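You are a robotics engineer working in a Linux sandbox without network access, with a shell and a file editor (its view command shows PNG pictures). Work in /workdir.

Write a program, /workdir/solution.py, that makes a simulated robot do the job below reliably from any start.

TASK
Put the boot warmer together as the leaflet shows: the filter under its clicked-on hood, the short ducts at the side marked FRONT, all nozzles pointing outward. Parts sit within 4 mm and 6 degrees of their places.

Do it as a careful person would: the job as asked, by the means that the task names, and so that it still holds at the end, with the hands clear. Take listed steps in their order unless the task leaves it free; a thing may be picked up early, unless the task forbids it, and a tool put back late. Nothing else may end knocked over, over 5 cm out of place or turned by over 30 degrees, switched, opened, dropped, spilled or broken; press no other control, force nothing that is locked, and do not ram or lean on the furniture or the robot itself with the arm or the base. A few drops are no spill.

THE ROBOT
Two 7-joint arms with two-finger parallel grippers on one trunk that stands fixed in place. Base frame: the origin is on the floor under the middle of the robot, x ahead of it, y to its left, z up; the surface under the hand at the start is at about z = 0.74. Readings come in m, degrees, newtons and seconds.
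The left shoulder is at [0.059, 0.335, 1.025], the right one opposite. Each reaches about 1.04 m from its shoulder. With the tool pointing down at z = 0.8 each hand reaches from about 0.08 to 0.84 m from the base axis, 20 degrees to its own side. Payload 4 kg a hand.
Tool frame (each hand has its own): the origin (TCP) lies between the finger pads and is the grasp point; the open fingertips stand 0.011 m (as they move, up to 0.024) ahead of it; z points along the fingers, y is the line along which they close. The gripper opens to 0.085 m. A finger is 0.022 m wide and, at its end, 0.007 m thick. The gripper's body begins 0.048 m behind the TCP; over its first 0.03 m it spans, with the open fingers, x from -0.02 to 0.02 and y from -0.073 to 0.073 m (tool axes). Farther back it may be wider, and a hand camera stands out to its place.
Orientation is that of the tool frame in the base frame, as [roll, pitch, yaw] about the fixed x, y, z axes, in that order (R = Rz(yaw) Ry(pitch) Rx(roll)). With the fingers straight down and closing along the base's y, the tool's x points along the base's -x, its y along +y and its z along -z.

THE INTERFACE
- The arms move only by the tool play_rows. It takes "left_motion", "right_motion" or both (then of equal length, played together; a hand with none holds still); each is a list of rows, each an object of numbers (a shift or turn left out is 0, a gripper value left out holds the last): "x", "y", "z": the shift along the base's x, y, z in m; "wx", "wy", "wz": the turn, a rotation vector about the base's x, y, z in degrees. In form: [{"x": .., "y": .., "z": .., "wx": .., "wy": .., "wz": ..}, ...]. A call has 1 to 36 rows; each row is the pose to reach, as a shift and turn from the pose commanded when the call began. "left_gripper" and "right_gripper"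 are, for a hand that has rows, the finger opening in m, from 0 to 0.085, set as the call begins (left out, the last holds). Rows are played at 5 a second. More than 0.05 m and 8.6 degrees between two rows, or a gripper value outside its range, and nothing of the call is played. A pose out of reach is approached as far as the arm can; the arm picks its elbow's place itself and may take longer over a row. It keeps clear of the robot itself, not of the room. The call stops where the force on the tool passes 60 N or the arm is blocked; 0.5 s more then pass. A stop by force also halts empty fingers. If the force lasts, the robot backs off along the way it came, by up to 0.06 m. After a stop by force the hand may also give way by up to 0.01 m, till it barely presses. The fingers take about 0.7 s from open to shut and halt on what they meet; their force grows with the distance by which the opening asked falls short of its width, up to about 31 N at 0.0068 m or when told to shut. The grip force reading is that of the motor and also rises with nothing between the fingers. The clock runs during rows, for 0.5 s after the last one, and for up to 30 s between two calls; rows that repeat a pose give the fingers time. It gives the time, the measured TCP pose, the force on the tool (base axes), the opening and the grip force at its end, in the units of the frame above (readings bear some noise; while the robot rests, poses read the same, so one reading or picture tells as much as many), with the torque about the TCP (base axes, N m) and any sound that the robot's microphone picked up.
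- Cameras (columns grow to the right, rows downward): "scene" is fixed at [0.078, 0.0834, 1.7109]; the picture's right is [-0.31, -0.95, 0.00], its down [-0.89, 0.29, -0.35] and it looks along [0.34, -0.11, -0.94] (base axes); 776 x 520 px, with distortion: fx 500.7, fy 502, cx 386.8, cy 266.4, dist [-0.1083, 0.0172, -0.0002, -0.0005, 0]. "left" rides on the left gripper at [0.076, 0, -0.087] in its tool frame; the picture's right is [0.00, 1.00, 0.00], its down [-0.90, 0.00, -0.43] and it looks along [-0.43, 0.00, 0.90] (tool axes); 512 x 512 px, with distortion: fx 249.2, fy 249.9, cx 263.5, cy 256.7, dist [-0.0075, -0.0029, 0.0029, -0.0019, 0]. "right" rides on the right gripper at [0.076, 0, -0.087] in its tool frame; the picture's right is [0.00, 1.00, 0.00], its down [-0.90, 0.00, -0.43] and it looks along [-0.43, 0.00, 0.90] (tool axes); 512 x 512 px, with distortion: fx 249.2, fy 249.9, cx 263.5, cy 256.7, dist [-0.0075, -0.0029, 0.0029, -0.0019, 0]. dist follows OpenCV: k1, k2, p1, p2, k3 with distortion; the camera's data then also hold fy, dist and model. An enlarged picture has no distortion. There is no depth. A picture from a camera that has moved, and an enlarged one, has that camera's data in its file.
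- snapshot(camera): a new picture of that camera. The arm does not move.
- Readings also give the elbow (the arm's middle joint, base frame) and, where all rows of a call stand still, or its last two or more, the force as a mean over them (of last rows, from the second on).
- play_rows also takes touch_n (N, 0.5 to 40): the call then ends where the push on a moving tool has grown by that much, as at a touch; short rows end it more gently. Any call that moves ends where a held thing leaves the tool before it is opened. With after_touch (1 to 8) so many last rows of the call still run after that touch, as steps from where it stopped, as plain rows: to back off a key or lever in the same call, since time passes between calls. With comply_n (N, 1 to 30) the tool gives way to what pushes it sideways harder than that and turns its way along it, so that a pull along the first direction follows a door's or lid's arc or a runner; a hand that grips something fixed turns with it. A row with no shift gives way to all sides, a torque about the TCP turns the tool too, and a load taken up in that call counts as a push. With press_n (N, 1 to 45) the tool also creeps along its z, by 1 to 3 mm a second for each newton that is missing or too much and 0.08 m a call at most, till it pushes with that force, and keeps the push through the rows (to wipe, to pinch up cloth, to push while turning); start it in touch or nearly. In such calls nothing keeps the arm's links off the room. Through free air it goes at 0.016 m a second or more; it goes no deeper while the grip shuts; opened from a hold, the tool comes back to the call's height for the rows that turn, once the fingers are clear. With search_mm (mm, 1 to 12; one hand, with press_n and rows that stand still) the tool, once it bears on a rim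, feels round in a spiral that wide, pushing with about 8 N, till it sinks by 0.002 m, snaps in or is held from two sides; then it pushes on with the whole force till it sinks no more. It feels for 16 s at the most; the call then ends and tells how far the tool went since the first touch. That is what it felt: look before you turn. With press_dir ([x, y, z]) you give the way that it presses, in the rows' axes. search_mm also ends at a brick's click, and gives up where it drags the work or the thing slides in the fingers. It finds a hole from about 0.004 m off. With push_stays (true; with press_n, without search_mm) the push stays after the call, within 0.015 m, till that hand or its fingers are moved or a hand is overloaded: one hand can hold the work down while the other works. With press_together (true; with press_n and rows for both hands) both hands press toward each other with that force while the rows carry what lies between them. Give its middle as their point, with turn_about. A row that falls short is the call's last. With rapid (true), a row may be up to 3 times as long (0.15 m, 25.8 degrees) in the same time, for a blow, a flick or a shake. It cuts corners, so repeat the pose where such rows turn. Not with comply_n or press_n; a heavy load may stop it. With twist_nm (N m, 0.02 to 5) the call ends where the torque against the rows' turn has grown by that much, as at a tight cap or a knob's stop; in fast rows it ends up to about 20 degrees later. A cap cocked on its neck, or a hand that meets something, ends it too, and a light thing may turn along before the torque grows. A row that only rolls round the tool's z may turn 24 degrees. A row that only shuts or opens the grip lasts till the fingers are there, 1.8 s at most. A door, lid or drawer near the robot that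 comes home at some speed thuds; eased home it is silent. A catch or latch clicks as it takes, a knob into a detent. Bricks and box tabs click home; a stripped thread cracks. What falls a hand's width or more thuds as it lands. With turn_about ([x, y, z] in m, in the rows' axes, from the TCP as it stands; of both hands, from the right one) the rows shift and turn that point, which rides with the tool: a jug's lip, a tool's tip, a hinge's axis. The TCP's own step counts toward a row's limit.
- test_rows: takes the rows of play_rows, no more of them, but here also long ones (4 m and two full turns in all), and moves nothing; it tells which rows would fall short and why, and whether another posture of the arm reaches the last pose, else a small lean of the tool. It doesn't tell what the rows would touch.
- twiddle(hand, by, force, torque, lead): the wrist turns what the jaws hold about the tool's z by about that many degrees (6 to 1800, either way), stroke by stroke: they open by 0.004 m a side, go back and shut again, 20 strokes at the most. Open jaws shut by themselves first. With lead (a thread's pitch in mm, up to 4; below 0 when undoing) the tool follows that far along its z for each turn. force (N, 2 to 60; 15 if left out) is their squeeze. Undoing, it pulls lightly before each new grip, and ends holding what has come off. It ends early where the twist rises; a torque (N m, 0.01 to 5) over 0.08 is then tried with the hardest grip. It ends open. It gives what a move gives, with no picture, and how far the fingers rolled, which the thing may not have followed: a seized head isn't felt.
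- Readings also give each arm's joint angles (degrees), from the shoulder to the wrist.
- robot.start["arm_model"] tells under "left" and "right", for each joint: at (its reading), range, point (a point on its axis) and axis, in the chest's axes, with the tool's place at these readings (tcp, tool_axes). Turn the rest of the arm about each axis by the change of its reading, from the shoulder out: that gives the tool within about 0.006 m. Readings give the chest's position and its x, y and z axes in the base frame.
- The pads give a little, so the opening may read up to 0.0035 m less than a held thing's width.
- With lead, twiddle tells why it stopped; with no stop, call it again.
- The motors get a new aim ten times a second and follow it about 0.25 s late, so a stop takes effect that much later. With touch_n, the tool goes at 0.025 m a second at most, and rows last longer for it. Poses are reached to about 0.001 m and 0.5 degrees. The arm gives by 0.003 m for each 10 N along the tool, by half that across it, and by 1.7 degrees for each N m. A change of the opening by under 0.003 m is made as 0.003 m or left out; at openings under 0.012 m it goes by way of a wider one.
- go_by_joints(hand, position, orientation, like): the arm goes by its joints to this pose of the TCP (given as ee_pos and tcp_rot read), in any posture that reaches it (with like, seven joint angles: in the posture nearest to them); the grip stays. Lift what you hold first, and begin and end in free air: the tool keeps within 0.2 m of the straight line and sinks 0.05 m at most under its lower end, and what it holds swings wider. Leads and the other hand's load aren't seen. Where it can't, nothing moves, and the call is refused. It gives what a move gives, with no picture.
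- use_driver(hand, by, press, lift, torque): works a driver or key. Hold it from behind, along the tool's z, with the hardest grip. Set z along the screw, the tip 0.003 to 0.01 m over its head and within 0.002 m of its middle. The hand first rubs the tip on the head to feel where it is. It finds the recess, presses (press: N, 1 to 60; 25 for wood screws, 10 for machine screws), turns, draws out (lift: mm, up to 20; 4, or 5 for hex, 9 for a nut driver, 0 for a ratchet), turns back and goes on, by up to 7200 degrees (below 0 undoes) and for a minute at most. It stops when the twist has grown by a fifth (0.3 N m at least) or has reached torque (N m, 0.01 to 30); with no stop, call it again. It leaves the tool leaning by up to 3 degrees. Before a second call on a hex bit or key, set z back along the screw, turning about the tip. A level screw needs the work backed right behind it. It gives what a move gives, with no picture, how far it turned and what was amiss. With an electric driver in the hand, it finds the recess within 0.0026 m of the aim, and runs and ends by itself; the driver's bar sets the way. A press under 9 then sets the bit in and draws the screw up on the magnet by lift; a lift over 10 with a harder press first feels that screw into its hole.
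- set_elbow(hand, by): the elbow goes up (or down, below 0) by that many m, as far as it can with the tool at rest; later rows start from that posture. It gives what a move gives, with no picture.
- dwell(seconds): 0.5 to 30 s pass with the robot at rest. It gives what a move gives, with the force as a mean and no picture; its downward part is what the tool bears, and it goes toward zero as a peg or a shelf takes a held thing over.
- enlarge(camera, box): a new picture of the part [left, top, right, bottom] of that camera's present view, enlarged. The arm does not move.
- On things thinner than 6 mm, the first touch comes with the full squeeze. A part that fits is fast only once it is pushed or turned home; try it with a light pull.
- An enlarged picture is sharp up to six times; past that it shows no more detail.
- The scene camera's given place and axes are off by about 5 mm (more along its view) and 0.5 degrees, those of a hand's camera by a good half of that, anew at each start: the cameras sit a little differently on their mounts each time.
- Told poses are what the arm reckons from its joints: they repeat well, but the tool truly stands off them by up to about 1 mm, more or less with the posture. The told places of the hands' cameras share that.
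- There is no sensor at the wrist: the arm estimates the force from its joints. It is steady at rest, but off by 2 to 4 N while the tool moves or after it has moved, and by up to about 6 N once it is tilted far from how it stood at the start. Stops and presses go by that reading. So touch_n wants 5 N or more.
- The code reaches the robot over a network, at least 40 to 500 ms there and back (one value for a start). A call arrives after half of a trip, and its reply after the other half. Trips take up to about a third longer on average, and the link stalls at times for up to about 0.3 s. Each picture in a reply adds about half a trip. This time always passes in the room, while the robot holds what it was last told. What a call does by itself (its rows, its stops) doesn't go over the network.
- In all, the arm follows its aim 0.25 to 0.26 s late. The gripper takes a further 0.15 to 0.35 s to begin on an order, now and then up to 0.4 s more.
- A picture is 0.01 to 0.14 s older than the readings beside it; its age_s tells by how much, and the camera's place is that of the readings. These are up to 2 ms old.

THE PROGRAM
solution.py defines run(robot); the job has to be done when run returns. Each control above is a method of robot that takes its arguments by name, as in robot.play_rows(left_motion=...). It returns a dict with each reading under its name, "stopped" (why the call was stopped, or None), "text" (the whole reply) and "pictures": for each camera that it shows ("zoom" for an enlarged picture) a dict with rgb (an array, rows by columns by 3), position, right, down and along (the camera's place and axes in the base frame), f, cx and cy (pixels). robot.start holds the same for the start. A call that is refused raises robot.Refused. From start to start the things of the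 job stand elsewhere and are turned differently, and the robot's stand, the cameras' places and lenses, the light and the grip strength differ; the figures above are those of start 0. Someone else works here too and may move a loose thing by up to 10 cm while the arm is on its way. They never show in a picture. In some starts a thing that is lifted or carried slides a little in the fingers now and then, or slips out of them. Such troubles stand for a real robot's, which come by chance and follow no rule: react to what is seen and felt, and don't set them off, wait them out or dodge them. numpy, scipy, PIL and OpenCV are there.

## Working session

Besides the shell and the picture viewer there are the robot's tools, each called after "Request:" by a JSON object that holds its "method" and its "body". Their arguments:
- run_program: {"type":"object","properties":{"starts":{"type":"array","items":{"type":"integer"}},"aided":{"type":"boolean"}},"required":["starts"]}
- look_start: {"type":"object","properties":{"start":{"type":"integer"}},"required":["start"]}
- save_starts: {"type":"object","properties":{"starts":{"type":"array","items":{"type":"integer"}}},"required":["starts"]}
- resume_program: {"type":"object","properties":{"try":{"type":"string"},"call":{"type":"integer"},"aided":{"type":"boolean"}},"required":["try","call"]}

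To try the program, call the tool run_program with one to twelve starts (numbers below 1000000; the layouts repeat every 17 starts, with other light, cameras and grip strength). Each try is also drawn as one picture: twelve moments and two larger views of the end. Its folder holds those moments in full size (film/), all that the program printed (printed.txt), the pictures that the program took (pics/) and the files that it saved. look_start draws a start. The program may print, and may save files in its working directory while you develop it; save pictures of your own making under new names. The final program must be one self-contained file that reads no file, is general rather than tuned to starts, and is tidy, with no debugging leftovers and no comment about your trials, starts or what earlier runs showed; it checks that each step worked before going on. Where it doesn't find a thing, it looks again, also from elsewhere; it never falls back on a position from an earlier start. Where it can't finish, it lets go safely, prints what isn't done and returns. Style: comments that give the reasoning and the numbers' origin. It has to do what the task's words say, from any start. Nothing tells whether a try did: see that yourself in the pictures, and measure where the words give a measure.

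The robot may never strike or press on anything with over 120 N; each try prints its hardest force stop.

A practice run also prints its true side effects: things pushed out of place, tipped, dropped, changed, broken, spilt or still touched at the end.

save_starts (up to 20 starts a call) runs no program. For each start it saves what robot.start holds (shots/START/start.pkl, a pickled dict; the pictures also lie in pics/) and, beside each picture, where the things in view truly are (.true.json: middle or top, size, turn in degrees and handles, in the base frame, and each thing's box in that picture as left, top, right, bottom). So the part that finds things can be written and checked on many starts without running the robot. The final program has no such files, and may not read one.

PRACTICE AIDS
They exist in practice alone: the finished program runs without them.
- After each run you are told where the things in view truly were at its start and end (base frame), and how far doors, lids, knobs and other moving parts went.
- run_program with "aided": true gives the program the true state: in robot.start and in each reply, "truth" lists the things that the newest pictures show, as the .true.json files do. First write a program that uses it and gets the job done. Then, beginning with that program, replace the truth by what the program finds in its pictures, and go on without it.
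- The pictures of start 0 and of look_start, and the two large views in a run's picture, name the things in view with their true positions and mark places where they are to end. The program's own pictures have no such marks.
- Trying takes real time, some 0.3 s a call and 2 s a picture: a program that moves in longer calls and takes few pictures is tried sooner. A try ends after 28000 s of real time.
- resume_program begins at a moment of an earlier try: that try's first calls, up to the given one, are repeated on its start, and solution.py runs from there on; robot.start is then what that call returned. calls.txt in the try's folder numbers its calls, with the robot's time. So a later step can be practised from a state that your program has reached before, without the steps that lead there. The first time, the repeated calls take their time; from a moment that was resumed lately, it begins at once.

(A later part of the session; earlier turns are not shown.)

```bash
cd /workdir/dev; cat src/c_scene.py src/d_arm.py
```

```text
# ---------------------------------------------------------------- finding the things

# The leaflet's order: (kind, place on the base in mm, turn). The filter's slot is 34 mm deep,
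# a spigot sinks by its length, and a nozzle at the back is turned round to point outward.
PLACES = ([("filter", (0, 0, BASE_TOP - 34), 0), ("hood", (0, 0, BASE_TOP), 0)]
          + [("long duct" if y > 0 else "short duct", (x, y, BASE_TOP - SPIGOT), 0) for x, y in SOCKETS]
          + [("nozzle", (x, y, BASE_TOP - 2 * SPIGOT + (121 if y > 0 else 66)), 180 if y > 0 else 0)
             for x, y in SOCKETS])
# For each place, the earlier one that it goes onto.
GOES_ON = {1: 0, 6: 2, 7: 3, 8: 4, 9: 5}
# Turns that leave a part looking and working the same.
HALF_TURN = pose_of(rotation=turn(Z, 180))
FILTER_OVER = pose_of(50 * MM * Z, turn(X, 180))
ALIKE = {kind: [np.eye(4), HALF_TURN] for kind in SHAPES}
ALIKE.update(nozzle=[np.eye(4)], filter=[np.eye(4), HALF_TURN, FILTER_OVER, HALF_TURN @ FILTER_OVER])
# The faces that a part can rest on, as the direction in its frame that then points down.
RESTS = {kind: [-Z, X, Y, Z] for kind in SHAPES}
RESTS.update(filter=[-Z, X, Y], nozzle=[-Z, X, -X, Y, (0, -0.93, -0.36), (0, 0.83, 0.55), (0, 0.31, 0.95)])


def seat(base, place):
    kind, position, yaw = PLACES[place]
    return Body(kind, base.pose @ pose_of(np.array(position) * MM, turn(Z, yaw)))


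def resting(kind, down, yaw, middle, level):
    """The part lying with that direction down on a level, its middle over (x, y)."""
    axes = turn(Z, yaw) @ Rotation.align_vectors([-Z], [unit(np.array(down, float))])[0].as_matrix()
    body = Body(kind, pose_of(rotation=axes))
    return body.at(pose_of([*(middle - body.centre[:2]), level - body.corners[:, 2].min()], axes))


def lean_of(body):
    """Degrees by which a part is off upright."""
    return min(np.degrees(np.arccos(np.clip((body.pose @ same)[2, 2], -1, 1))) for same in ALIKE[body.kind])


def offset(body, goal):
    """Distance of the middles and angle between a part and its goal, whichever way round it is."""
    angle = min(apart(body.pose @ same, goal.pose)[1] for same in ALIKE[body.kind])
    return np.linalg.norm(body.centre - goal.centre), angle


class Grid:
    """Square cells over all of the table that the arms can reach; rows run along x."""

    def __init__(self, step):
        self.step, self.origin = step, np.array([0.12, -0.66])
        self.size = (int(0.92 / step), int(1.32 / step))

    def cell(self, points):
        cells = np.rint((points[..., :2] - self.origin) / self.step).astype(int)
        return tuple(np.moveaxis(np.clip(cells, 0, np.array(self.size) - 1), -1, 0))

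    def point(self, cell):
        return self.origin + self.step * np.array(cell)


GRID = Grid(4 * MM)
LAYER, LAYERS = 6 * MM, 40


def find_base(views):
    """The base, or None: a white plate 56 mm up with dark holes at the right places."""
    level, shape = TABLE_Z + BASE_TOP * MM, SHAPES["base"]
    labels = np.array([view.onto_plane(view.labels, GRID, level, UNSEEN) for view in views])
    seen = np.maximum((labels != UNSEEN).sum(0), 1)
    white, table, dark = ((np.isin(labels, which).sum(0) / seen).astype(np.float32)
                          for which in (WHITE, TABLE, (GREY, ORANGE, TEAL)))
    cells = np.stack(np.mgrid[-36:37, -36:37, :1], -1)[:, :, 0] * GRID.step
    guesses = []
    for yaw in range(0, 180, 4):
        x, y = abs(cells @ turn(Z, yaw) / MM)[..., :2].transpose(2, 0, 1)
        holes = (abs(x - SOCKET_X) < 11) & (abs(y - SOCKET_Y) < 17) | (x < 6) & (y < 28)
        top, rim = (x < 98) & (y < 76) & ~holes, (x < 116) & (y < 94) & ((x > 102) | (y > 80))
        holes, top, rim = (mask / mask.sum() for mask in (holes, top, rim))
        score = (cv2.filter2D(white, -1, top - holes / 2 - rim / 2) + cv2.filter2D(dark, -1, holes / 2)
                 - cv2.filter2D(table, -1, top + holes))
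        cell = np.unravel_index(score.argmax(), score.shape)
        guesses.append((score[cell], yaw, GRID.point(cell)))
    score, yaw, middle = max(guesses, key=lambda guess: guess[0])
    # A blank sheet such as the leaflet scores under 0.4, the base with every part on it over 0.5.
    if score < 0.45:
        return None
    return fit(Body("base", pose_of([*middle, TABLE_Z], turn(Z, yaw)), shape), views, [], STANDING,
               [(8, False), (5, False), (3, False), (2, False)])[0]


def face_front(base, views):
    """The base with its -y toward the dark FRONT label, or None if the label doesn't show."""
    strip = np.array(box(np.linspace(-20, 20, 15), (-4, 0, 4), (0,)))
    contrasts = []
    for way in ALIKE["base"]:
        ratios = []
        for view in views:
            light = []
            for spot in (LABEL, LABEL + 20 * Y):
                pixels = view.project(carry(base.pose @ way, (spot + strip) * MM))[0].astype(np.float32)[None]
                labels = cv2.remap(view.labels, pixels, None, cv2.INTER_NEAREST, borderValue=UNSEEN)
                light.append(np.median(cv2.remap(view.rgb[..., 1], pixels, None, cv2.INTER_LINEAR))
                             if (labels != UNSEEN).all() else np.nan)
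            if not np.isnan(light).any() and (labels == WHITE).mean() > 0.8:
                ratios.append(light[0] / light[1])
        # A part can hide the white in one view, but nothing can make the label look white.
        contrasts.append(max(ratios, default=np.nan))
    front = np.argmin(contrasts)
    return base.at(base.pose @ ALIKE["base"][front]) if contrasts[1 - front] - contrasts[front] > 0.12 else None


def colour_volume(views, colour, known):
    """For cells stacked over the table: 1 where all views show that colour, down to -1 where they show the table."""
    votes = np.zeros((LAYERS, *GRID.size), np.float32)
    seen = np.zeros_like(votes)
    for view in views:
        evidence = np.select([view.labels == colour, view.labels == TABLE, view.labels == WHITE,
                              view.labels == OTHER, view.labels == UNSEEN], [1, -2, -0.5, -0.5, np.nan], 0)
        for body in known[1:]:
            evidence[view.silhouette(body, 3 * MM) & (view.labels != UNSEEN)] = 0
        evidence = evidence.astype(np.float32)
        for layer in range(len(votes)):
            plane = view.onto_plane(evidence, GRID, TABLE_Z + (layer + 0.5) * LAYER, np.nan)
            votes[layer] += np.nan_to_num(plane)
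            seen[layer] += ~np.isnan(plane)
    return np.clip(votes / np.maximum(seen, 2), -1, 1)


@functools.cache
def probes(kind):
    """Points just inside a part's skin and just outside it."""
    shape = SHAPES[kind]
    points = shape.centre + np.random.default_rng(0).uniform(-1, 1, (40000, 3)) * (shape.radius + 10 * MM)
    depth = shape.distance(points) / MM
    return points[(depth > -6) & (depth < -2)][:70], points[(depth > 4) & (depth < 10)][:70]


def guesses_at(volume, cell, kinds, level):
    """The few resting poses near that cell that suit the volume best and differ clearly."""
    shifts = np.mgrid[-10:11, -10:11].reshape(2, -1, 1)
    ranked = []
    for kind in kinds:
        for down, yaw in itertools.product(RESTS[kind], range(0, 360, 15)):
            body = resting(kind, down, yaw, GRID.point(cell), level)
            means = []
            for points in probes(kind):
                points = carry(body.pose, points)
                points = points[points[:, 2] > level]
                layers = np.minimum((points[:, 2] - TABLE_Z) // LAYER, len(volume) - 1).astype(int)
                rows, columns = (np.clip(c + s, 0, n - 1) for c, s, n in zip(GRID.cell(points), shifts, GRID.size))
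                means.append(volume[layers, rows, columns].mean(1))
            # Inside counts for more: seen from above, the volume trails off over and under a part.
            score = means[0] - 0.5 * means[1] + 0.1 * (lean_of(body) < 1)
            ranked.append((score.max(), body.at(shifted(body.pose, [*shifts[:, score.argmax(), 0] * GRID.step, 0]))))
    ranked.sort(key=lambda entry: -entry[0])
    guesses = []
    for score, body in ranked:
        if len(guesses) == 12 or score < max(0.3, ranked[0][0] - 0.35):
            break
        if all(guess.kind != body.kind or offset(guess, body)[1] > 35 for guess in guesses):
            guesses.append(body)
    return guesses


def slack_of(body):
    """A standing part has only x, y and its turn free; a fallen one may also lie aslant."""
    return STANDING if lean_of(body) < 1 else (20, 20, 3, 5, 5, 20)


def identify(guesses, views, known):
    """The fitted guess that the views bear out best, or None."""
    fitted = []
    for loosened in (False, True):
        for guess in guesses:
            body = fit(guess, views, known, FREE if loosened else slack_of(guess), ROUGH * (1 + loosened) + FINE[:2])[0]
            score, area = agreement(body, views, known)
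            # 1500 mm2 is about one whole view of the smallest part; nothing lies inside another thing.
            if area > 1500 and body.clearance(known) > -3 * MM and body.corners[:, 2].min() > TABLE_Z - 5 * MM:
                fitted.append((score + 0.02 * (lean_of(body) < 1), body))
        score, body = max(fitted, key=lambda entry: entry[0], default=(0, None))
        if score > 0.7:
            break
    return body if score > 0.6 else None


def find_parts(views, known):
    """The loose parts, given the base (first) and the parts that sit on it."""
    known, first_loose = list(known), len(known)
    to_base = inverse(known[0].pose)
    cells = np.stack(np.indices(GRID.size), -1) * GRID.step + GRID.origin
    on_base = (abs(cells @ to_base[:2, :2].T + to_base[:2, 3]) < SHAPES["base"].corners[:, :2].max(0)).all(-1)
    # Parts stand on the table; dark things on the floor or drawn on the leaflet have none around them.
    table = np.any([view.onto_plane(view.labels, GRID, TABLE_Z) == TABLE for view in views], axis=0) | on_base
    likely = np.clip(4 * ndimage.uniform_filter(table.astype(float), 27) - 0.8, 0, 1)
    # Grey comes last: by then the dark slits and panels of the others are accounted for.
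    for colour in (ORANGE, TEAL, GREY):
        tried, volume = np.zeros(GRID.size, bool), None
        for _ in range(24):
            kinds = [kind for kind in COLOUR if COLOUR[kind] == colour
                     and sum(place[0] == kind for place in PLACES) > sum(body.kind == kind for body in known)]
            if not kinds:
                break
            if volume is None:
                volume = colour_volume(views, colour, known)
                volume[:int(BASE_TOP * MM / LAYER), on_base] = -1
                # Against its surroundings, so that wide areas of one colour (the floor) don't stand out.
                peaks = ndimage.gaussian_filter(np.maximum(volume, 0), 1.5).max(0)
                peaks = (peaks - 0.5 * ndimage.uniform_filter(peaks, 35)) * likely
            cell = np.unravel_index(np.where(tried, 0, peaks).argmax(), GRID.size)
            if peaks[cell] < 0.12:
                break
            level = TABLE_Z + on_base[cell] * BASE_TOP * MM
            body = identify(guesses_at(volume, cell, kinds, level), views, known)
            if body:
                known.append(body)
                volume = None
            else:
                tried |= np.linalg.norm(cells - cells[cell], axis=-1) < 35 * MM
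    return known[first_loose:]


def find_seated(views, base, expected):
    """The parts that sit in their places, by place; those expected count as hiding others at first."""
    seated = {place: seat(base, place) for place in expected}
    for _ in range(2):
        found = {}
        for place in range(len(PLACES)):
            others = [base] + [body for other, body in seated.items() if other != place and (place, other) != (1, 0)]
            body = seated_fit(seat(base, place), views, others)
            if body:
                found[place] = body
        # What a part sits on may be hidden under it.
        seated = {GOES_ON[place]: seat(base, GOES_ON[place]) for place in found if place in GOES_ON} | found
    return seated


def seated_fit(goal, views, others):
    """The part as it sits at its goal, or None if the views don't show it within 3 mm and 4 degrees."""
    body = fit(goal, views, others, (2, 2, 2, 2, 2, 3), [(3, False)] + FINE)[0]
    score, area = agreement(body, views, others)
    distance, angle = offset(body, goal)
    if score > 0.55 and area > 400 and distance < 3 * MM and angle < 4:
        return fit(goal, views, others, (1, 1, 0.05, 0.05, 0.05, 1.5), FINE)[0]
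    return None


def refit(body, views, others):
    """The body as these close views show it, which has to be about where it was thought to be.

    Edges alone are the surer guide from nearby; colour reaches farther, but a glossy side can mirror the table.
    """
    fits = [fit(body, views, others, slack_of(body), rounds + FINE)[0]
            for rounds in ([(3, False), (2.5, False)], [(6, False), (3, False)], [(6, True), (3, True), (2.5, False)])]
    score, fitted = max(((agreement(fitted, views, others)[0], fitted) for fitted in fits), key=lambda entry: entry[0])
    distance, angle = offset(fitted, body)
    if score < 0.55 or distance > 12 * MM or angle > 20:
        raise Trouble(f"the {body.kind} is not as it was thought to be")
    return fitted


def right_way_up(part, view, others):
    """From afar a duct or the hood looks much the same turned over; a close view tells which it is."""
    if COLOUR[part.kind] != GREY:
        return part
    middle = pose_of(part.shape.centre)
    over = part.at(part.pose @ middle @ pose_of(rotation=turn(X, 180)) @ inverse(middle))
    over = fit(over, [view], others, slack_of(part), [(3, True), (2.5, False)] + FINE)[0]
    return max((part, over), key=lambda body: agreement(body, [view], others)[0])


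class Scene:
    """What stands where: the base, the seated parts by place, the loose ones, and room that is not known to be free."""

    def __init__(self, views, base, expected):
        self.base = base
        self.seated = find_seated(views, base, expected)
        self.loose = find_parts(views, [base, *self.seated.values()])
        # A cell is free if any view sees the table or a known thing through it.
        self.unknown = np.ones((LAYERS, *GRID.size), bool)
        for view in views:
            clear = view.labels == TABLE
            for body in self.bodies():
                clear |= view.silhouette(body, 3 * MM) & (view.labels != UNSEEN)
            clear = cv2.morphologyEx(clear.astype(np.uint8), cv2.MORPH_OPEN, np.ones((3, 3)))
            for layer in range(LAYERS):
                self.unknown[layer] &= view.onto_plane(clear, GRID, TABLE_Z + (layer + 0.5) * LAYER) == 0

    def bodies(self, but=None):
        return [body for body in (self.base, *self.seated.values(), *self.loose) if body is not but]

    def in_unknown(self, points):
        layers = np.maximum((points[..., 2] - TABLE_Z) // LAYER, 0).astype(int)
        return self.unknown[(np.minimum(layers, LAYERS - 1), *GRID.cell(points))] & (layers < LAYERS)

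    def move_base(self, base):
        shift = base.pose @ inverse(self.base.pose)
        self.base = base
        self.seated = {place: body.at(shift @ body.pose) for place, body in self.seated.items()}

    def free_spots(self):
        """Up to six middles of bare table, well within reach and as far as may be from everything."""
        cells = np.stack(np.indices(GRID.size), -1) * GRID.step + GRID.origin
        bare = ndimage.binary_closing(~self.unknown[0], iterations=2)
        for body in self.bodies():
            outline = cv2.convexHull(np.column_stack(GRID.cell(body.corners)[::-1]).astype(np.int32))
            bare &= cv2.fillConvexPoly(np.zeros(GRID.size, np.uint8), outline, 1) == 0
        room = ndimage.distance_transform_edt(bare) * GRID.step
        merit = np.minimum(room, 0.09) - 0.15 * np.linalg.norm(cells - [0.42, self.base.centre[1]], axis=-1)
        merit[room < 0.04] = -np.inf
        spots = []
        while len(spots) < 6 and np.isfinite(merit.max()):
            spots.append(cells[np.unravel_index(merit.argmax(), GRID.size)])
            merit[np.linalg.norm(cells - spots[-1], axis=-1) < 0.06] = -np.inf
        return spots

    def gone_from(self, view, held):
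        """The known things whose colour is missing where the view should show it."""
        gone = []
        for body in self.bodies():
            on = view.tally(body, self.bodies(but=body) + held)[0]
            if on.sum() > 800 and on[COLOUR[body.kind]] + on[GREY] * (COLOUR[body.kind] != GREY) < 0.6 * on.sum():
                gone.append(body.kind)
        return gone

    def stray_area(self, view, held):
        """Area (mm2) of the largest patch of a part's colour where the view should show bare table."""
        stray = np.isin(view.labels, (GREY, TEAL, ORANGE))
        for body in self.bodies() + held:
            stray &= ~view.silhouette(body, 5 * MM)
        stray = cv2.morphologyEx(stray.astype(np.uint8), cv2.MORPH_OPEN, np.ones((7, 7)))
        rows, columns = np.nonzero(stray)
        rays = np.c_[(np.c_[columns, rows] - view.middle) / view.focal, np.ones(len(rows))] @ view.pose[:3, :3].T
        eye, fall = view.pose[:3, 3], np.minimum(rays[:, 2], -0.01)
        for height in TABLE_Z + LAYER * np.arange(0.5, LAYERS, 2):
            if height < eye[2]:
                hidden = self.in_unknown(eye + rays * ((height - eye[2]) / fall)[:, None])
                stray[rows[hidden], columns[hidden]] = 0
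        areas = cv2.connectedComponentsWithStats(stray)[2][1:, cv2.CC_STAT_AREA]
        return areas.max(initial=0) * ((eye[2] - TABLE_Z) / view.focal / MM) ** 2
# ---------------------------------------------------------------- the arms

# From the arm model: shoulder to elbow, elbow to wrist, and wrist to TCP.
UPPER_ARM, FOREARM, HAND_LENGTH = 0.4208, 0.3143, 0.3095
# Shoulder-to-wrist distances that the arm follows; stretched straight it would be 0.735.
NEAREST, FARTHEST = 0.28, 0.722
# With the elbow right over the shoulder the first joint has no defined angle and wanders off to its stop.
ELBOW_OUT = 15
# A move by the joints may sink 50 mm; from this height the fingertips then still clear the leaflet (1.005).
HIGH = 1.11


def shoulder(side):
    return np.array([0.059, 0.335 * SIDE[side], 1.025])


def hand_down(position, heading, tilt=0):
    """Fingers down, with the camera on the heading's side and the hand leaning that way by tilt."""
    return pose_of(position, turn(Z, heading) @ turn(Y, tilt) @ turn(X, 180))


def upright(tool):
    return hand_down(tool[:3, 3], bearing(tool[:3, 1]) + 90)


def at_height(tool, height):
    return shifted(tool, (height - tool[2, 3]) * Z)


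def drawn_back(tool, distance):
    return shifted(tool, -distance * tool[:3, 2])


def posture(side, tools):
    """With the elbow up and a little out: the wrists, their distances from the shoulder, and the joint angles."""
    wrists = tools[..., :3, 3] - HAND_LENGTH * tools[..., :3, 2]
    length = np.linalg.norm(wrists - shoulder(side), axis=-1, keepdims=True)
    outward = unit(wrists - shoulder(side))
    along = (UPPER_ARM ** 2 - FOREARM ** 2 + length ** 2) / (2 * length)
    up = unit(Z - outward * outward[..., 2:])
    up = unit(up + np.tan(np.radians(ELBOW_OUT)) * SIDE[side] * np.cross(up, outward))
    elbow = outward * along + up * np.sqrt(np.maximum(UPPER_ARM ** 2 - along ** 2, MM ** 2))
    links = [Z, unit(elbow), unit(outward * length - elbow), tools[..., :3, 2]]
    hinges = [Y, *(unit(np.cross(a, b)) for a, b in itertools.pairwise(links)), -tools[..., :3, 1]]
    # The chain rolls about each link and bends about each hinge; the right arm's readings are mirrored.
    chain = [vector for pair in zip(hinges, links) for vector in pair] + hinges[-1:]
    joints = np.stack([np.arctan2((np.cross(a, b) * axis).sum(-1), (a * b).sum(-1))
                       for a, axis, b in zip(chain, chain[1:], chain[2:])], -1)
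    return wrists, length[..., 0], np.degrees(joints) * [-SIDE[side], 1, SIDE[side], 1, SIDE[side], 1, SIDE[side]]


def within_reach(side, tool):
    """The pose, shifted level toward or away from the shoulder if the arm could not follow it."""
    line = tool[:3, 3] - HAND_LENGTH * tool[:3, 2] - shoulder(side)
    least, most = np.sqrt(np.maximum(np.square([NEAREST, FARTHEST]) - line[2] ** 2, 0.01))
    radius = np.linalg.norm(line[:2])
    return shifted(tool, [*(line[:2] * (np.clip(radius, least, most) / radius - 1)), 0])


def line_between(start, goal, swing=0.0, step=35 * MM):
    """Poses from start to goal, no more than a row apart, that swing by so many degrees about the vertical."""
    rest = turn_between(start, pose_of(rotation=turn(Z, -swing)) @ goal)
    shift = goal[:3, 3] - start[:3, 3]
    count = int(np.ceil(max(np.linalg.norm(shift) / step, np.hypot(swing, np.linalg.norm(rest)) / 7.5, 1)))
    return [pose_of(start[:3, 3] + shift * s, turn(Z, swing * s) @ turn(rest, s) @ start[:3, :3])
            for s in np.arange(1, count + 1) / count]


class Link:
    """Passes calls on to the robot, and keeps the latest readings and whether a click has been heard."""

    def __init__(self, robot):
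        self.robot, self.readings, self.clicked = robot, dict(robot.start), False

    def call(self, control, **arguments):
        try:
            reply = getattr(self.robot, control)(**arguments)
        except self.robot.Refused as refusal:
            raise Trouble(f"a call was refused ({refusal})") from refusal
        self.readings.update(reply)
        self.clicked |= any(sound in str(reply.get("heard")) for sound in ("snap", "click"))
        return reply


class Arm:
    """One arm with its gripper and camera."""

    def __init__(self, link, side):
        self.link, self.side = link, side
        self.held = None  # the part in the fingers, posed in the tool frame
        picture = self.picture([0, 0, 512, 512])
        self.camera = Camera(picture)
        self.mount = inverse(self.tool) @ told_pose(picture)
        self.focal, self.middle = picture["f"], np.array([picture["cx"], picture["cy"]])

    def reading(self, name):
        return self.link.readings[f"{self.side}_{name}"]

    @property
    def tool(self):
        axes = Rotation.from_euler("xyz", self.reading("tcp_rot"), degrees=True)
        return pose_of(self.reading("ee_pos"), axes.as_matrix())

    @property
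    def gap(self):
        return self.reading("finger_gap")

    def load(self, tool=None):
        """The held part, if any, in a list, as it stands with the tool at that pose."""
        return [self.held.at((self.tool if tool is None else tool) @ self.held.pose)] if self.held else []

    def picture(self, frame):
        return self.link.call("enlarge", camera=self.side, box=frame)["pictures"]["zoom"]

    def picture_of(self, *bodies):
        """A picture of these bodies, enlarged up to five times; without any, the whole picture."""
        if not bodies:
            return self.picture([0, 0, 512, 512])
        local = carry(inverse(self.tool @ self.mount), np.vstack([body.corners for body in bodies]))
        pixels = np.clip(self.middle + self.focal * local[:, :2] / np.maximum(local[:, 2:], MM), 0, 512)
        size = int(np.clip(1.15 * np.ptp(pixels, axis=0).max() + 24, 104, 512))
        corner = np.clip((pixels.min(0) + pixels.max(0) - size) / 2, 0, 512 - size).astype(int)
        return self.picture([*corner.tolist(), *(corner + size).tolist()])

    def play(self, poses, gap=None, **options):
        """Run through the poses; returns why the arm stopped early, or None."""
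        if gap is not None:
            options[self.side + "_gripper"] = float(gap)
        # 20 rows turn by 150 degrees at most, so their rotation vectors are unambiguous.
        for first in range(0, len(poses), 20):
            now = self.tool
            if first and apart(now, poses[first - 1])[0] > 20 * MM:
                return "out of reach"
            batch = line_between(now, poses[first]) + poses[first + 1:first + 20]
            rows = [dict(zip(("x", "y", "z", "wx", "wy", "wz"),
                             map(float, [*(pose[:3, 3] - now[:3, 3]), *turn_between(now, pose)]))) for pose in batch]
            stop = self.link.call("play_rows", **{self.side + "_motion": rows}, **options)["stopped"]
            # The thinnest part is 14 mm thick.
            if self.held and self.gap < 6 * MM:
                kind, self.held = self.held.kind, None
                raise Trouble(f"the {kind} slipped out of the fingers")
            if stop:
                return stop
        return None

    def follow(self, poses, gap=None):
        """Move through free air; any stop or falling short is trouble."""
        poses = [within_reach(self.side, pose) for pose in poses]
        stop = self.play(poses, gap)
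        distance, angle = apart(self.tool, poses[-1])
        if stop or distance > 20 * MM or angle > 6:
            raise Trouble(f"the {self.side} hand did not get through: {stop or 'out of reach'}")

    def move(self, goal, gap=None, step=35 * MM):
        """Go straight to a pose and come to rest; the two extra rows let the arm's lag run out."""
        self.follow(line_between(self.tool, goal, step=step) + [goal] * 2, gap)

    def settle(self, goal):
        """Go to a pose as exactly as the arm can, correcting by the pose that it reports."""
        for _ in range(3):
            distance, angle = apart(self.tool, goal)
            if distance < 0.4 * MM and angle < 0.3:
                return
            self.move(goal)
        distance, angle = apart(self.tool, goal)
        if distance > 2 * MM or angle > 1.5:
            raise Trouble(f"the {self.side} hand cannot take up its pose")

    def feel_to(self, goal):
        """Go slowly to a pose until something is touched; returns how much of the way is then left."""
        way = unit(goal[:3, 3] - self.tool[:3, 3])
        # 8 N is well over the force reading's error, and in rows of 3 mm the arm's lag adds little to it.
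        self.play(line_between(self.tool, goal, step=3 * MM), touch_n=8)
        return (goal[:3, 3] - self.tool[:3, 3]) @ way

    def press(self, force, **options):
        self.play([self.tool] * 4, press_n=force, press_dir=[0, 0, -1], **options)

    def press_till_click(self, forces):
        for force in forces:
            self.press(force)
            if self.link.clicked:
                break
        # A push leaves the arm's aim well under its pose; this takes most of that back.
        self.press(6)

    def set_gap(self, gap):
        self.play([self.tool], gap)

    def is_clear(self, tool, obstacles, floor):
        moving = [hand_body(tool, self.gap)] + self.load(tool)
        return all(body.corners[:, 2].min() > floor and body.clearance(obstacles) > 14 * MM for body in moving)

    def way_across(self, start, goal):
        """The shortest way between two poses that keeps the wrist's joints off their stops (117 and 175 degrees)."""
        swing = wrap(bearing(goal[:3, 1]) - bearing(start[:3, 1]))
        a, b, ways = upright(start), upright(goal), []
        for turned in swing + np.array([0, -360, 360]):
            ways += [line_between(start, goal, turned),
                     line_between(start, a) + line_between(a, b, turned) + line_between(b, goal)]

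        def excess(way):
            joints = posture(self.side, np.array(way))[2]
            rolls = np.unwrap([self.reading("joint angles")[6], *joints[:, 6]], period=360)[1:]
            return max(abs(rolls).max() - 168, joints[:, 5].max() - 113, 15 - joints[:, 5].min(), 0) + len(way) / 20

        return min(([within_reach(self.side, pose) for pose in way] for way in ways), key=excess)

    def travel(self, goal, obstacles, floor):
        """Go up or down, across above floor and the obstacles, and down to the lowest clear pose over goal."""
        start = self.tool
        while goal[2, 3] < 1.2 and not self.is_clear(within_reach(self.side, goal), obstacles, floor):
            goal = shifted(goal, 10 * MM * Z)
        for level in goal[2, 3] + np.arange(0, 0.35, 15 * MM):
            first = within_reach(self.side, at_height(start, level))
            across = self.way_across(first, at_height(goal, level))
            if all(self.is_clear(pose, obstacles, floor) for pose in [first] + across):
                break
        self.follow(line_between(start, at_height(start, level)) + across + line_between(across[-1], goal) + [goal] * 2)

    def swing_over(self, goal):
        """Take the empty hand high over a pose by its joints, which also sets the elbow where posture() has it."""
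        if self.tool[2, 3] < HIGH - 30 * MM:
            clear = at_height(self.tool, max(self.tool[2, 3], 1.02))
            self.follow(line_between(self.tool, clear) + line_between(clear, at_height(upright(clear), HIGH)))
        goal = within_reach(self.side, goal if goal[2, 3] > HIGH - 30 * MM else at_height(upright(goal), HIGH))
        try:
            self.link.call("go_by_joints", hand=self.side, position=goal[:3, 3].tolist(),
                           orientation=Rotation.from_matrix(goal[:3, :3]).as_euler("xyz", degrees=True).tolist(),
                           like=posture(self.side, goal)[2].tolist())
        except Trouble:
            self.travel(goal, [], 0)
        self.move(goal)
```

```bash
cd /workdir/dev; cat src/e_plan.py; cat wrap.py; cat build.py
```

```text
# ---------------------------------------------------------------- choosing a grip

# Where the pads may go: (closing axis, width across it, heights along the part's z), in mm.
# The filter's and the hood's first heights keep the fingertips 3 mm and more off the base.
GRIP_SPOTS = {"filter": [(X, 14, (47, 25, 3)), (Y, 60, (40, 25, 10))],
              "hood": [(X, 25, (15, 6)), (Y, 71, (15, 10, 6))],
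              "long duct": [(X, 32.6, (107, 68, 30)), (Y, 44.6, (107, 68, 30))],
              "short duct": [(X, 32.6, (52, 41, 30)), (Y, 44.6, (52, 41, 30))],
              "nozzle": [(X, 32.6, (58, 40)), (Y, 45, (24, 19, 14))]}
# What the open fingers leave to spare in all, going onto a part and coming off it.
SPARE_ON, SPARE_OFF = 18 * MM, 12 * MM
# A part is seated with the hand leaning by this much at most; steeper, the camera sees too little of the base.
SEATING_LEAN = 42
Grip = collections.namedtuple("Grip", "pose width cost")
Plan = collections.namedtuple("Plan", "side grip part goal")


def opened(grip, spare):
    return min(grip.width + spare, 0.085)


@functools.cache
def grips_on(kind):
    """Tool poses in the part's frame, from all round each closing axis, that give the pads a fair hold."""
    shape, grips = SHAPES[kind], []
    for axis, width, heights in GRIP_SPOTS[kind]:
        tip = finger_reach(width * MM)
        pads = np.array(box(np.linspace(-10, 10, 6), (0.5 - width / 2, width / 2 - 0.5), np.linspace(-36, -1, 12)))
        for height, angle, depth, flip in itertools.product(heights, range(0, 360, 10), range(0, 21, 5), (0, 180)):
            axes = turn(axis, angle) @ np.column_stack([np.cross(axis, -Z), axis, -Z]) @ turn(Z, flip)
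            pose = pose_of(height * MM * Z + axes[:, 2] * (depth * MM - tip), axes)
            touching = (shape.distance(carry(pose, pads * MM + tip * Z)) < 0).reshape(6, 2, 12).mean((0, 2)).min()
            if touching > 0.16:
                # A nozzle's head hides its spigot from a camera on the mouth's side.
                blind = kind == "nozzle" and axes[1, 0] < 0
                grips.append(Grip(pose, width * MM, 1.5 * (1 - touching) + width / 50 + 0.5 * blind))
    return grips


def strain(side, tools, most_lean):
    """Cost of holding the tool at these poses and 50 mm above them; inf where the arm can't."""
    lean = np.degrees(np.arccos(np.clip(-tools[..., 2, 2], -1, 1)))
    cost = np.where(lean < most_lean, lean / 20, np.inf)
    for rise in (0, 50 * MM):
        wrists, length, joints = posture(side, shifted(tools, rise * Z))
        bend, roll, crossing = joints[..., 5], joints[..., 6], -SIDE[side] * wrists[..., 1]
        # Each starts to cost at its first limit and is ruled out at the second, just short of the arm's own.
        for value, easy, limit in ((length, 0.66, FARTHEST - 0.006), (-length, -0.34, -NEAREST - 0.01),
                                   (bend, 100, 113), (-bend, -35, -20), (abs(roll), 120, 160), (crossing, 0, 0.22)):
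            cost = cost + np.where(value < limit, 0.5 * np.maximum(value - easy, 0) / (limit - easy), np.inf)
    return cost


def crowding(scene, part, grip, spare, others):
    """Cost of how near the hand comes to things on its way to the part; inf if it would touch."""
    tool = part.pose @ grip.pose
    shut = hand_body(tool, grip.width + 2 * MM)
    if shut.corners[:, 2].min() < TABLE_Z + 2.5 * MM or shut.clearance(others) < 2.5 * MM or shut.clearance([part]) < 0:
        return np.inf
    least = 20 * MM
    for back in (70 * MM, 40 * MM, 20 * MM, 0):
        hand = hand_body(drawn_back(tool, back), opened(grip, spare))
        # The base's top is level and exactly known, so the fingers may come nearer to it.
        least = min(least, hand.clearance(others[1:]), hand.clearance(others[:1]) + 2 * MM)
        if least < 4 * MM or hand.clearance([part]) < 2 * MM:
            return np.inf
    unknown = scene.in_unknown(carry(tool, hand.shape.points)).mean()
    return 2 * max(1 - least / (14 * MM), 0) + 15 * unknown


def plans(scene, parts, goals, moving, most_lean=57, grips=None, sides=SIDE):
    """Yield the ways to carry one of the parts to one of the goals with one grip, easiest first.

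    moving is the scene's entry for the part, if the parts given are only imagined or already in the hand.
    """
    queue, count = [], itertools.count()
    goals = [goal.at(goal.pose @ same) for goal in goals for same in ALIKE[goal.kind]]
    goal_poses = np.array([goal.pose for goal in goals]).reshape(-1, 1, 4, 4)
    for number, part in enumerate(parts):
        choices = grips or grips_on(part.kind)
        poses = np.array([grip.pose for grip in choices])
        for side in sides:
            taking = np.array([grip.cost for grip in choices]) + (0 if grips else strain(side, part.pose @ poses, 57))
            usable = np.flatnonzero(np.isfinite(taking))
            tools = goal_poses @ poses[usable]
            # Leaning away from the camera puts it right over the part, where it can't see the underside.
            costs = taking[usable] + strain(side, tools, most_lean) + 3 * np.maximum(tools[..., 2, 0], 0)
            queue += [(costs[g, u], next(count), False, number, usable[u], g, side)
                      for g, u in zip(*np.nonzero(np.isfinite(costs)))]
    heapq.heapify(queue)

    @functools.cache
    def crowd(number, choice, goal):
        part = parts[number]
        grip, others = (grips or grips_on(part.kind))[choice], scene.bodies(but=moving or part)
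        if goal is not None:
            return crowding(scene, goals[goal], grip, SPARE_OFF, others)
        # A part that lies under another one can't be lifted.
        if grips or all(part.at(shifted(part.pose, rise * MM * Z)).clearance(others) > -MM for rise in (20, 40, 70)):
            return 0 if grips else crowding(scene, part, grip, SPARE_ON, others)
        return np.inf

    # The collision tests are slow, so they are made only for what has come to the head of the queue.
    while queue:
        cost, _, tested, number, choice, goal, side = heapq.heappop(queue)
        if tested:
            yield Plan(side, (grips or grips_on(parts[number].kind))[choice], parts[number], goals[goal])
        elif np.isfinite(crowd(number, choice, None)) and np.isfinite(crowd(number, choice, goal)):
            cost += crowd(number, choice, None) + crowd(number, choice, goal)
            heapq.heappush(queue, (cost, next(count), True, number, choice, goal, side))


def table_goals(scene, part, downs):
    """Poses on bare table, resting with one of these directions down."""
    goals = [resting(part.kind, down, yaw, spot, TABLE_Z)
             for spot in scene.free_spots() for down in downs for yaw in range(0, 360, 30)]
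    return [goal for goal in goals if goal.clearance(scene.bodies(but=part)) > 15 * MM
            and not scene.in_unknown(carry(goal.pose, goal.shape.points)).any()]


def detour(scene, part, goal):
    """A plan that sets a part down on the table better placed for its goal, or None."""
    for plan in itertools.islice(plans(scene, [part], table_goals(scene, part, [-Z]), None), 40):
        if goal is None or any(plans(scene, [plan.goal], [goal], part, SEATING_LEAN)):
            return plan
    # What can't be stood up in one go is first turned onto another side, or laid where there is more room.
    if lean_of(part) > 30:
        sides = [down for down in RESTS[part.kind][1:4] if down[2] == 0]
        for plan in itertools.islice(plans(scene, [part], table_goals(scene, part, sides), None), 40):
            if any(plans(scene, [plan.goal], table_goals(scene, part, [-Z]), part)):
                return plan
    return None


def watching_pose(arm, scene, plan):
    """Where the idle hand's camera best sees the plan's part come down, well away from the working hand."""
    part = plan.goal.at(shifted(plan.goal.pose, 40 * MM * Z))
    tools = np.array([plan.part.pose, part.pose]) @ plan.grip.pose
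    busy = np.vstack([tools[:, :2, 3], posture(plan.side, tools)[0][:, :2]])
    in_the_way = scene.bodies(but=plan.part) + [hand_body(tools[1], plan.grip.width)]
    points = carry(part.pose, part.shape.points[::3])
    own_sight = unit((tools[1] @ arm.mount)[:3, 3] - part.centre)

    def cost(tool):
        eye = (tool @ arm.mount)[:3, 3]
        hidden = np.any([body.entry(eye, points) < 1 for body in in_the_way], axis=0).mean()
        nearness = max(0.3 - np.linalg.norm(busy - tool[:2, 3], axis=1).min(), 0)
        # Two lines of sight fix a depth best where they cross squarely.
        return strain(arm.side, tool, 60) + 6 * hidden + 30 * nearness + 3 * (unit(eye - part.centre) @ own_sight) ** 2

    # The hand points at the part, with its camera under or over it; the part is in view either way.
    return min((hand_down([*(part.centre + radius * turn(Z, SIDE[arm.side] * around) @ X)[:2], HIGH - 20 * MM],
                          SIDE[arm.side] * around + flip, tilt)
                for around in range(60, 136, 15) for radius in (0.36, 0.44, 0.52) for flip, tilt in ((0, 55), (180, -50))),
               key=cost)


# ================= development logging (not part of the final program) =================
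import pickle as _pk, time as _tm, traceback as _tb, builtins as _bi
_LOG=open('log.txt','w'); _REC=[]; _T0=_tm.time(); _ST={'t':0,'truth':None,'pic':0}
_KIND={'boot warmer base':'base','long air duct':'long duct','short air duct':'short duct','orange nozzle':'nozzle','charcoal filter':'filter','filter hood':'hood'}
def _log(*a):
    _LOG.write(f"[{_ST['t']:6.1f} c{len(_REC)} p{_ST['pic']}] "+' '.join(str(x) for x in a)+'\n'); _LOG.flush()
def print(*a):
    _log('PRINT',*a); _bi.print(f"{_ST['t']:.0f}",*a)
def _r(v,k=1e3,d=1): return np.round(np.asarray(v,float)*k,d).tolist()
def _vs(b):
    T=[t for t in _ST['truth'] or [] if _KIND.get(t['name'])==b.kind]
    if not T: return ''
    t=min(T,key=lambda t:np.linalg.norm(np.array(t['centre'])-b.centre))
    return f"vs truth {_r(b.centre-t['centre'])} yaw {(bearing(b.pose[:3,0])-t['yaw']+90)%180-90:.1f} lean {lean_of(b):.1f}/{t['tilt']}"
class _Robot:
    def __init__(s,r): s._r=r; s.start=r.start; s.Refused=r.Refused
    def __getattr__(s,name):
        f=getattr(s._r,name)
        def call(**k):
            try: r=f(**k)
            except s.Refused as e:
                _log('REFUSED',name,e); _REC.append((name,k,None)); raise
            _ST['t']=r.get('t',_ST['t'])
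            if r.get('truth'): _ST['truth']=r['truth']+[t for t in _ST['truth'] or [] if not any(u['name']==t['name'] and np.linalg.norm(np.subtract(u['centre'],t['centre']))<.03 for u in r['truth'])][:15]
            q={a:b for a,b in r.items() if a!='pictures'}
            if r.get('pictures'):
                _ST['pic']+=1
                q['pictures']={c:{a:b for a,b in p.items() if a!='rgb'} for c,p in r['pictures'].items()}
            _REC.append((name,k,q))
            if name!='play_rows' and (r.get('heard') or r['stopped']): _log('  ',name,r['stopped'],r.get('heard'))
            if name=='play_rows' and ((r['stopped'] and 'as much as was asked' not in r['stopped']) or r.get('heard') or 'press_n' in k):
                h='left' if 'left_motion' in k else 'right'
                _log('   play',{a:b for a,b in k.items() if 'motion' not in a},'z',_r(r[h+'_ee_pos']),'F',r[h+'_contact_force'],(r['stopped'] or '')[:90],'HEARD '+str(r['heard']) if r.get('heard') else '',[l[:150] for l in r['text'].split('\n') if 'first touch' in l] or '')
            return r
        return call
def _hook(owner,name,after=None,before=None):
    f=owner[name] if isinstance(owner,dict) else getattr(owner,name)
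    def g(*a,**k):
        c=before(*a,**k) if before else None
        r=f(*a,**k)
        if after: after(r,c,*a,**k)
        return r
    if isinstance(owner,dict): owner[name]=g
    else: setattr(owner,name,g)
_SC=[]
_hook(globals(),'agreement',lambda r,c,*a:_SC.append(round(float(r[0]),2)))
def _tilt(t): return int(round(np.degrees(np.arcsin(-t[2,0]))))
_hook(Job,'next_plan',lambda r,c,j,place:_log(f'PLAN place {place}',r[0].part.kind,'direct' if r[1] else 'DETOUR',r[0].side,'w',_r(r[0].grip.width),'tilt',_tilt(r[0].part.pose@r[0].grip.pose),_tilt(r[0].goal.pose@r[0].grip.pose),'from',_r(r[0].part.centre,d=0),f'lean {lean_of(r[0].part):.0f}','to',_r(r[0].goal.centre,d=0),f'lean {lean_of(r[0].goal):.0f}',f'real {_tm.time()-_T0:.0f}'))
def _clr(*a): _SC.clear()
_hook(globals(),'refit',lambda r,c,b,*a:_log('  refit',b.kind,_r(r.centre-b.centre),f'{apart(r.pose,b.pose)[1]:.1f}',_SC[-3:],_vs(r)),_clr)
def _held(r,c,j,arm,v):
    _log('  held',_r(arm.held.centre-c.centre),'turn',_r(turn_between(c.pose,arm.held.pose),1),'n',len(_SC),_SC[0],max(_SC),'two',_ST['off'],_vs(arm.load()[0]))
def _held0(j,arm,v): _SC.clear(); return arm.held
_hook(globals(),'offset',lambda r,c,a,b:_ST.__setitem__('off',(_r(a.centre-b.centre),round(float(r[1]),1))))
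_hook(Job,'find_held',_held,_held0)
_hook(Arm,'feel_to',lambda r,c,arm,g:_log('  feel',_r(r),'F',arm.reading('contact_force')))
_hook(Arm,'set_gap',lambda r,c,arm,g:g==0 and _log('  gap',_r(arm.gap)))
def _sw(r,c,arm,g):
    j=np.array(arm.reading('joint angles')); m=posture(arm.side,arm.tool)[2]
    if abs(j-m).max()>25: _log('  swing',arm.side,j.round(),m.round())
_hook(Arm,'swing_over',_sw)
_hook(Scene,'stray_area',lambda r,c,*a:_log('  stray',int(r)) if r>150 else None)
def _seated(r,c,g,views,o):
    if len(views)<=2: _log('  seated?',g.kind,_SC[-1],_ST['off'],r is not None and _vs(r))
    else: _ST.setdefault('ss',[]).append(_SC[-1] if r else -_SC[-1])
_hook(globals(),'seated_fit',_seated)
_hook(Scene,'__init__',lambda r,c,s,views,b,e:_log('SCENE',len(views),'views; base',_r(b.centre),f'{bearing(b.pose[:3,0]):.1f}','seated',sorted(s.seated),_ST['ss'][-10:],'loose',' '.join(f"{p.kind[:2]}{_r(p.centre,d=0)}{int(lean_of(p))}/{float(agreement(p,views,s.bodies(but=p))[0]):.2f}".replace('.0,',',').replace('.0]',']').replace(' ','') for p in s.loose)))
_hook(Job,'calibrate',lambda r,c,j:_log('CAL',[_r(a.camera.error/IN_SI,1,2) for a in j.arms.values()]))
_hook(globals(),'right_way_up',lambda r,c,p,*a:COLOUR[p.kind]==GREY and _SC[-1]>_SC[-2]-.1 and _log('  way up',_SC[-2:]))
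def _look(r,c,arm,*b):
    j=_ST.get('job'); sc=j and j.scene
    _ST.setdefault('views',{})[_ST['pic']]=dict(side=arm.side,tool=arm.tool,gap=arm.gap,hands=[(a.tool,a.gap) for a in j.arms.values()],error=arm.camera.error.copy(),table=arm.camera.table,held=arm.held and (arm.held.kind,arm.held.pose),loads=[(x.kind,x.pose) for a in j.arms.values() for x in a.load()],bodies=sc and [(x.kind,x.pose) for x in sc.bodies()],seated=sc and list(sc.seated),call=len(_REC))
_hook(Arm,'picture_of',_look)
def run(robot):
    try:
        j=Job(_Robot(robot)); _ST['job']=j; j.assemble()
    except Exception:
        _log(_tb.format_exc()); _bi.print(_tb.format_exc()[-600:])
    finally:
        _log('END real',round(_tm.time()-_T0))
        _pk.dump(dict(rec=_REC,views=_ST.get('views'),start={k:v for k,v in robot.start.items() if k!='pictures'}),open('rec.pkl','wb'))
import sys
from devutil import source
s=source()
if 'final' not in sys.argv: s+=open('/workdir/dev/wrap.py').read()
open('/workdir/solution.py','w').write(s); compile(s,'s','exec'); print(len(s.splitlines()),'lines')
```

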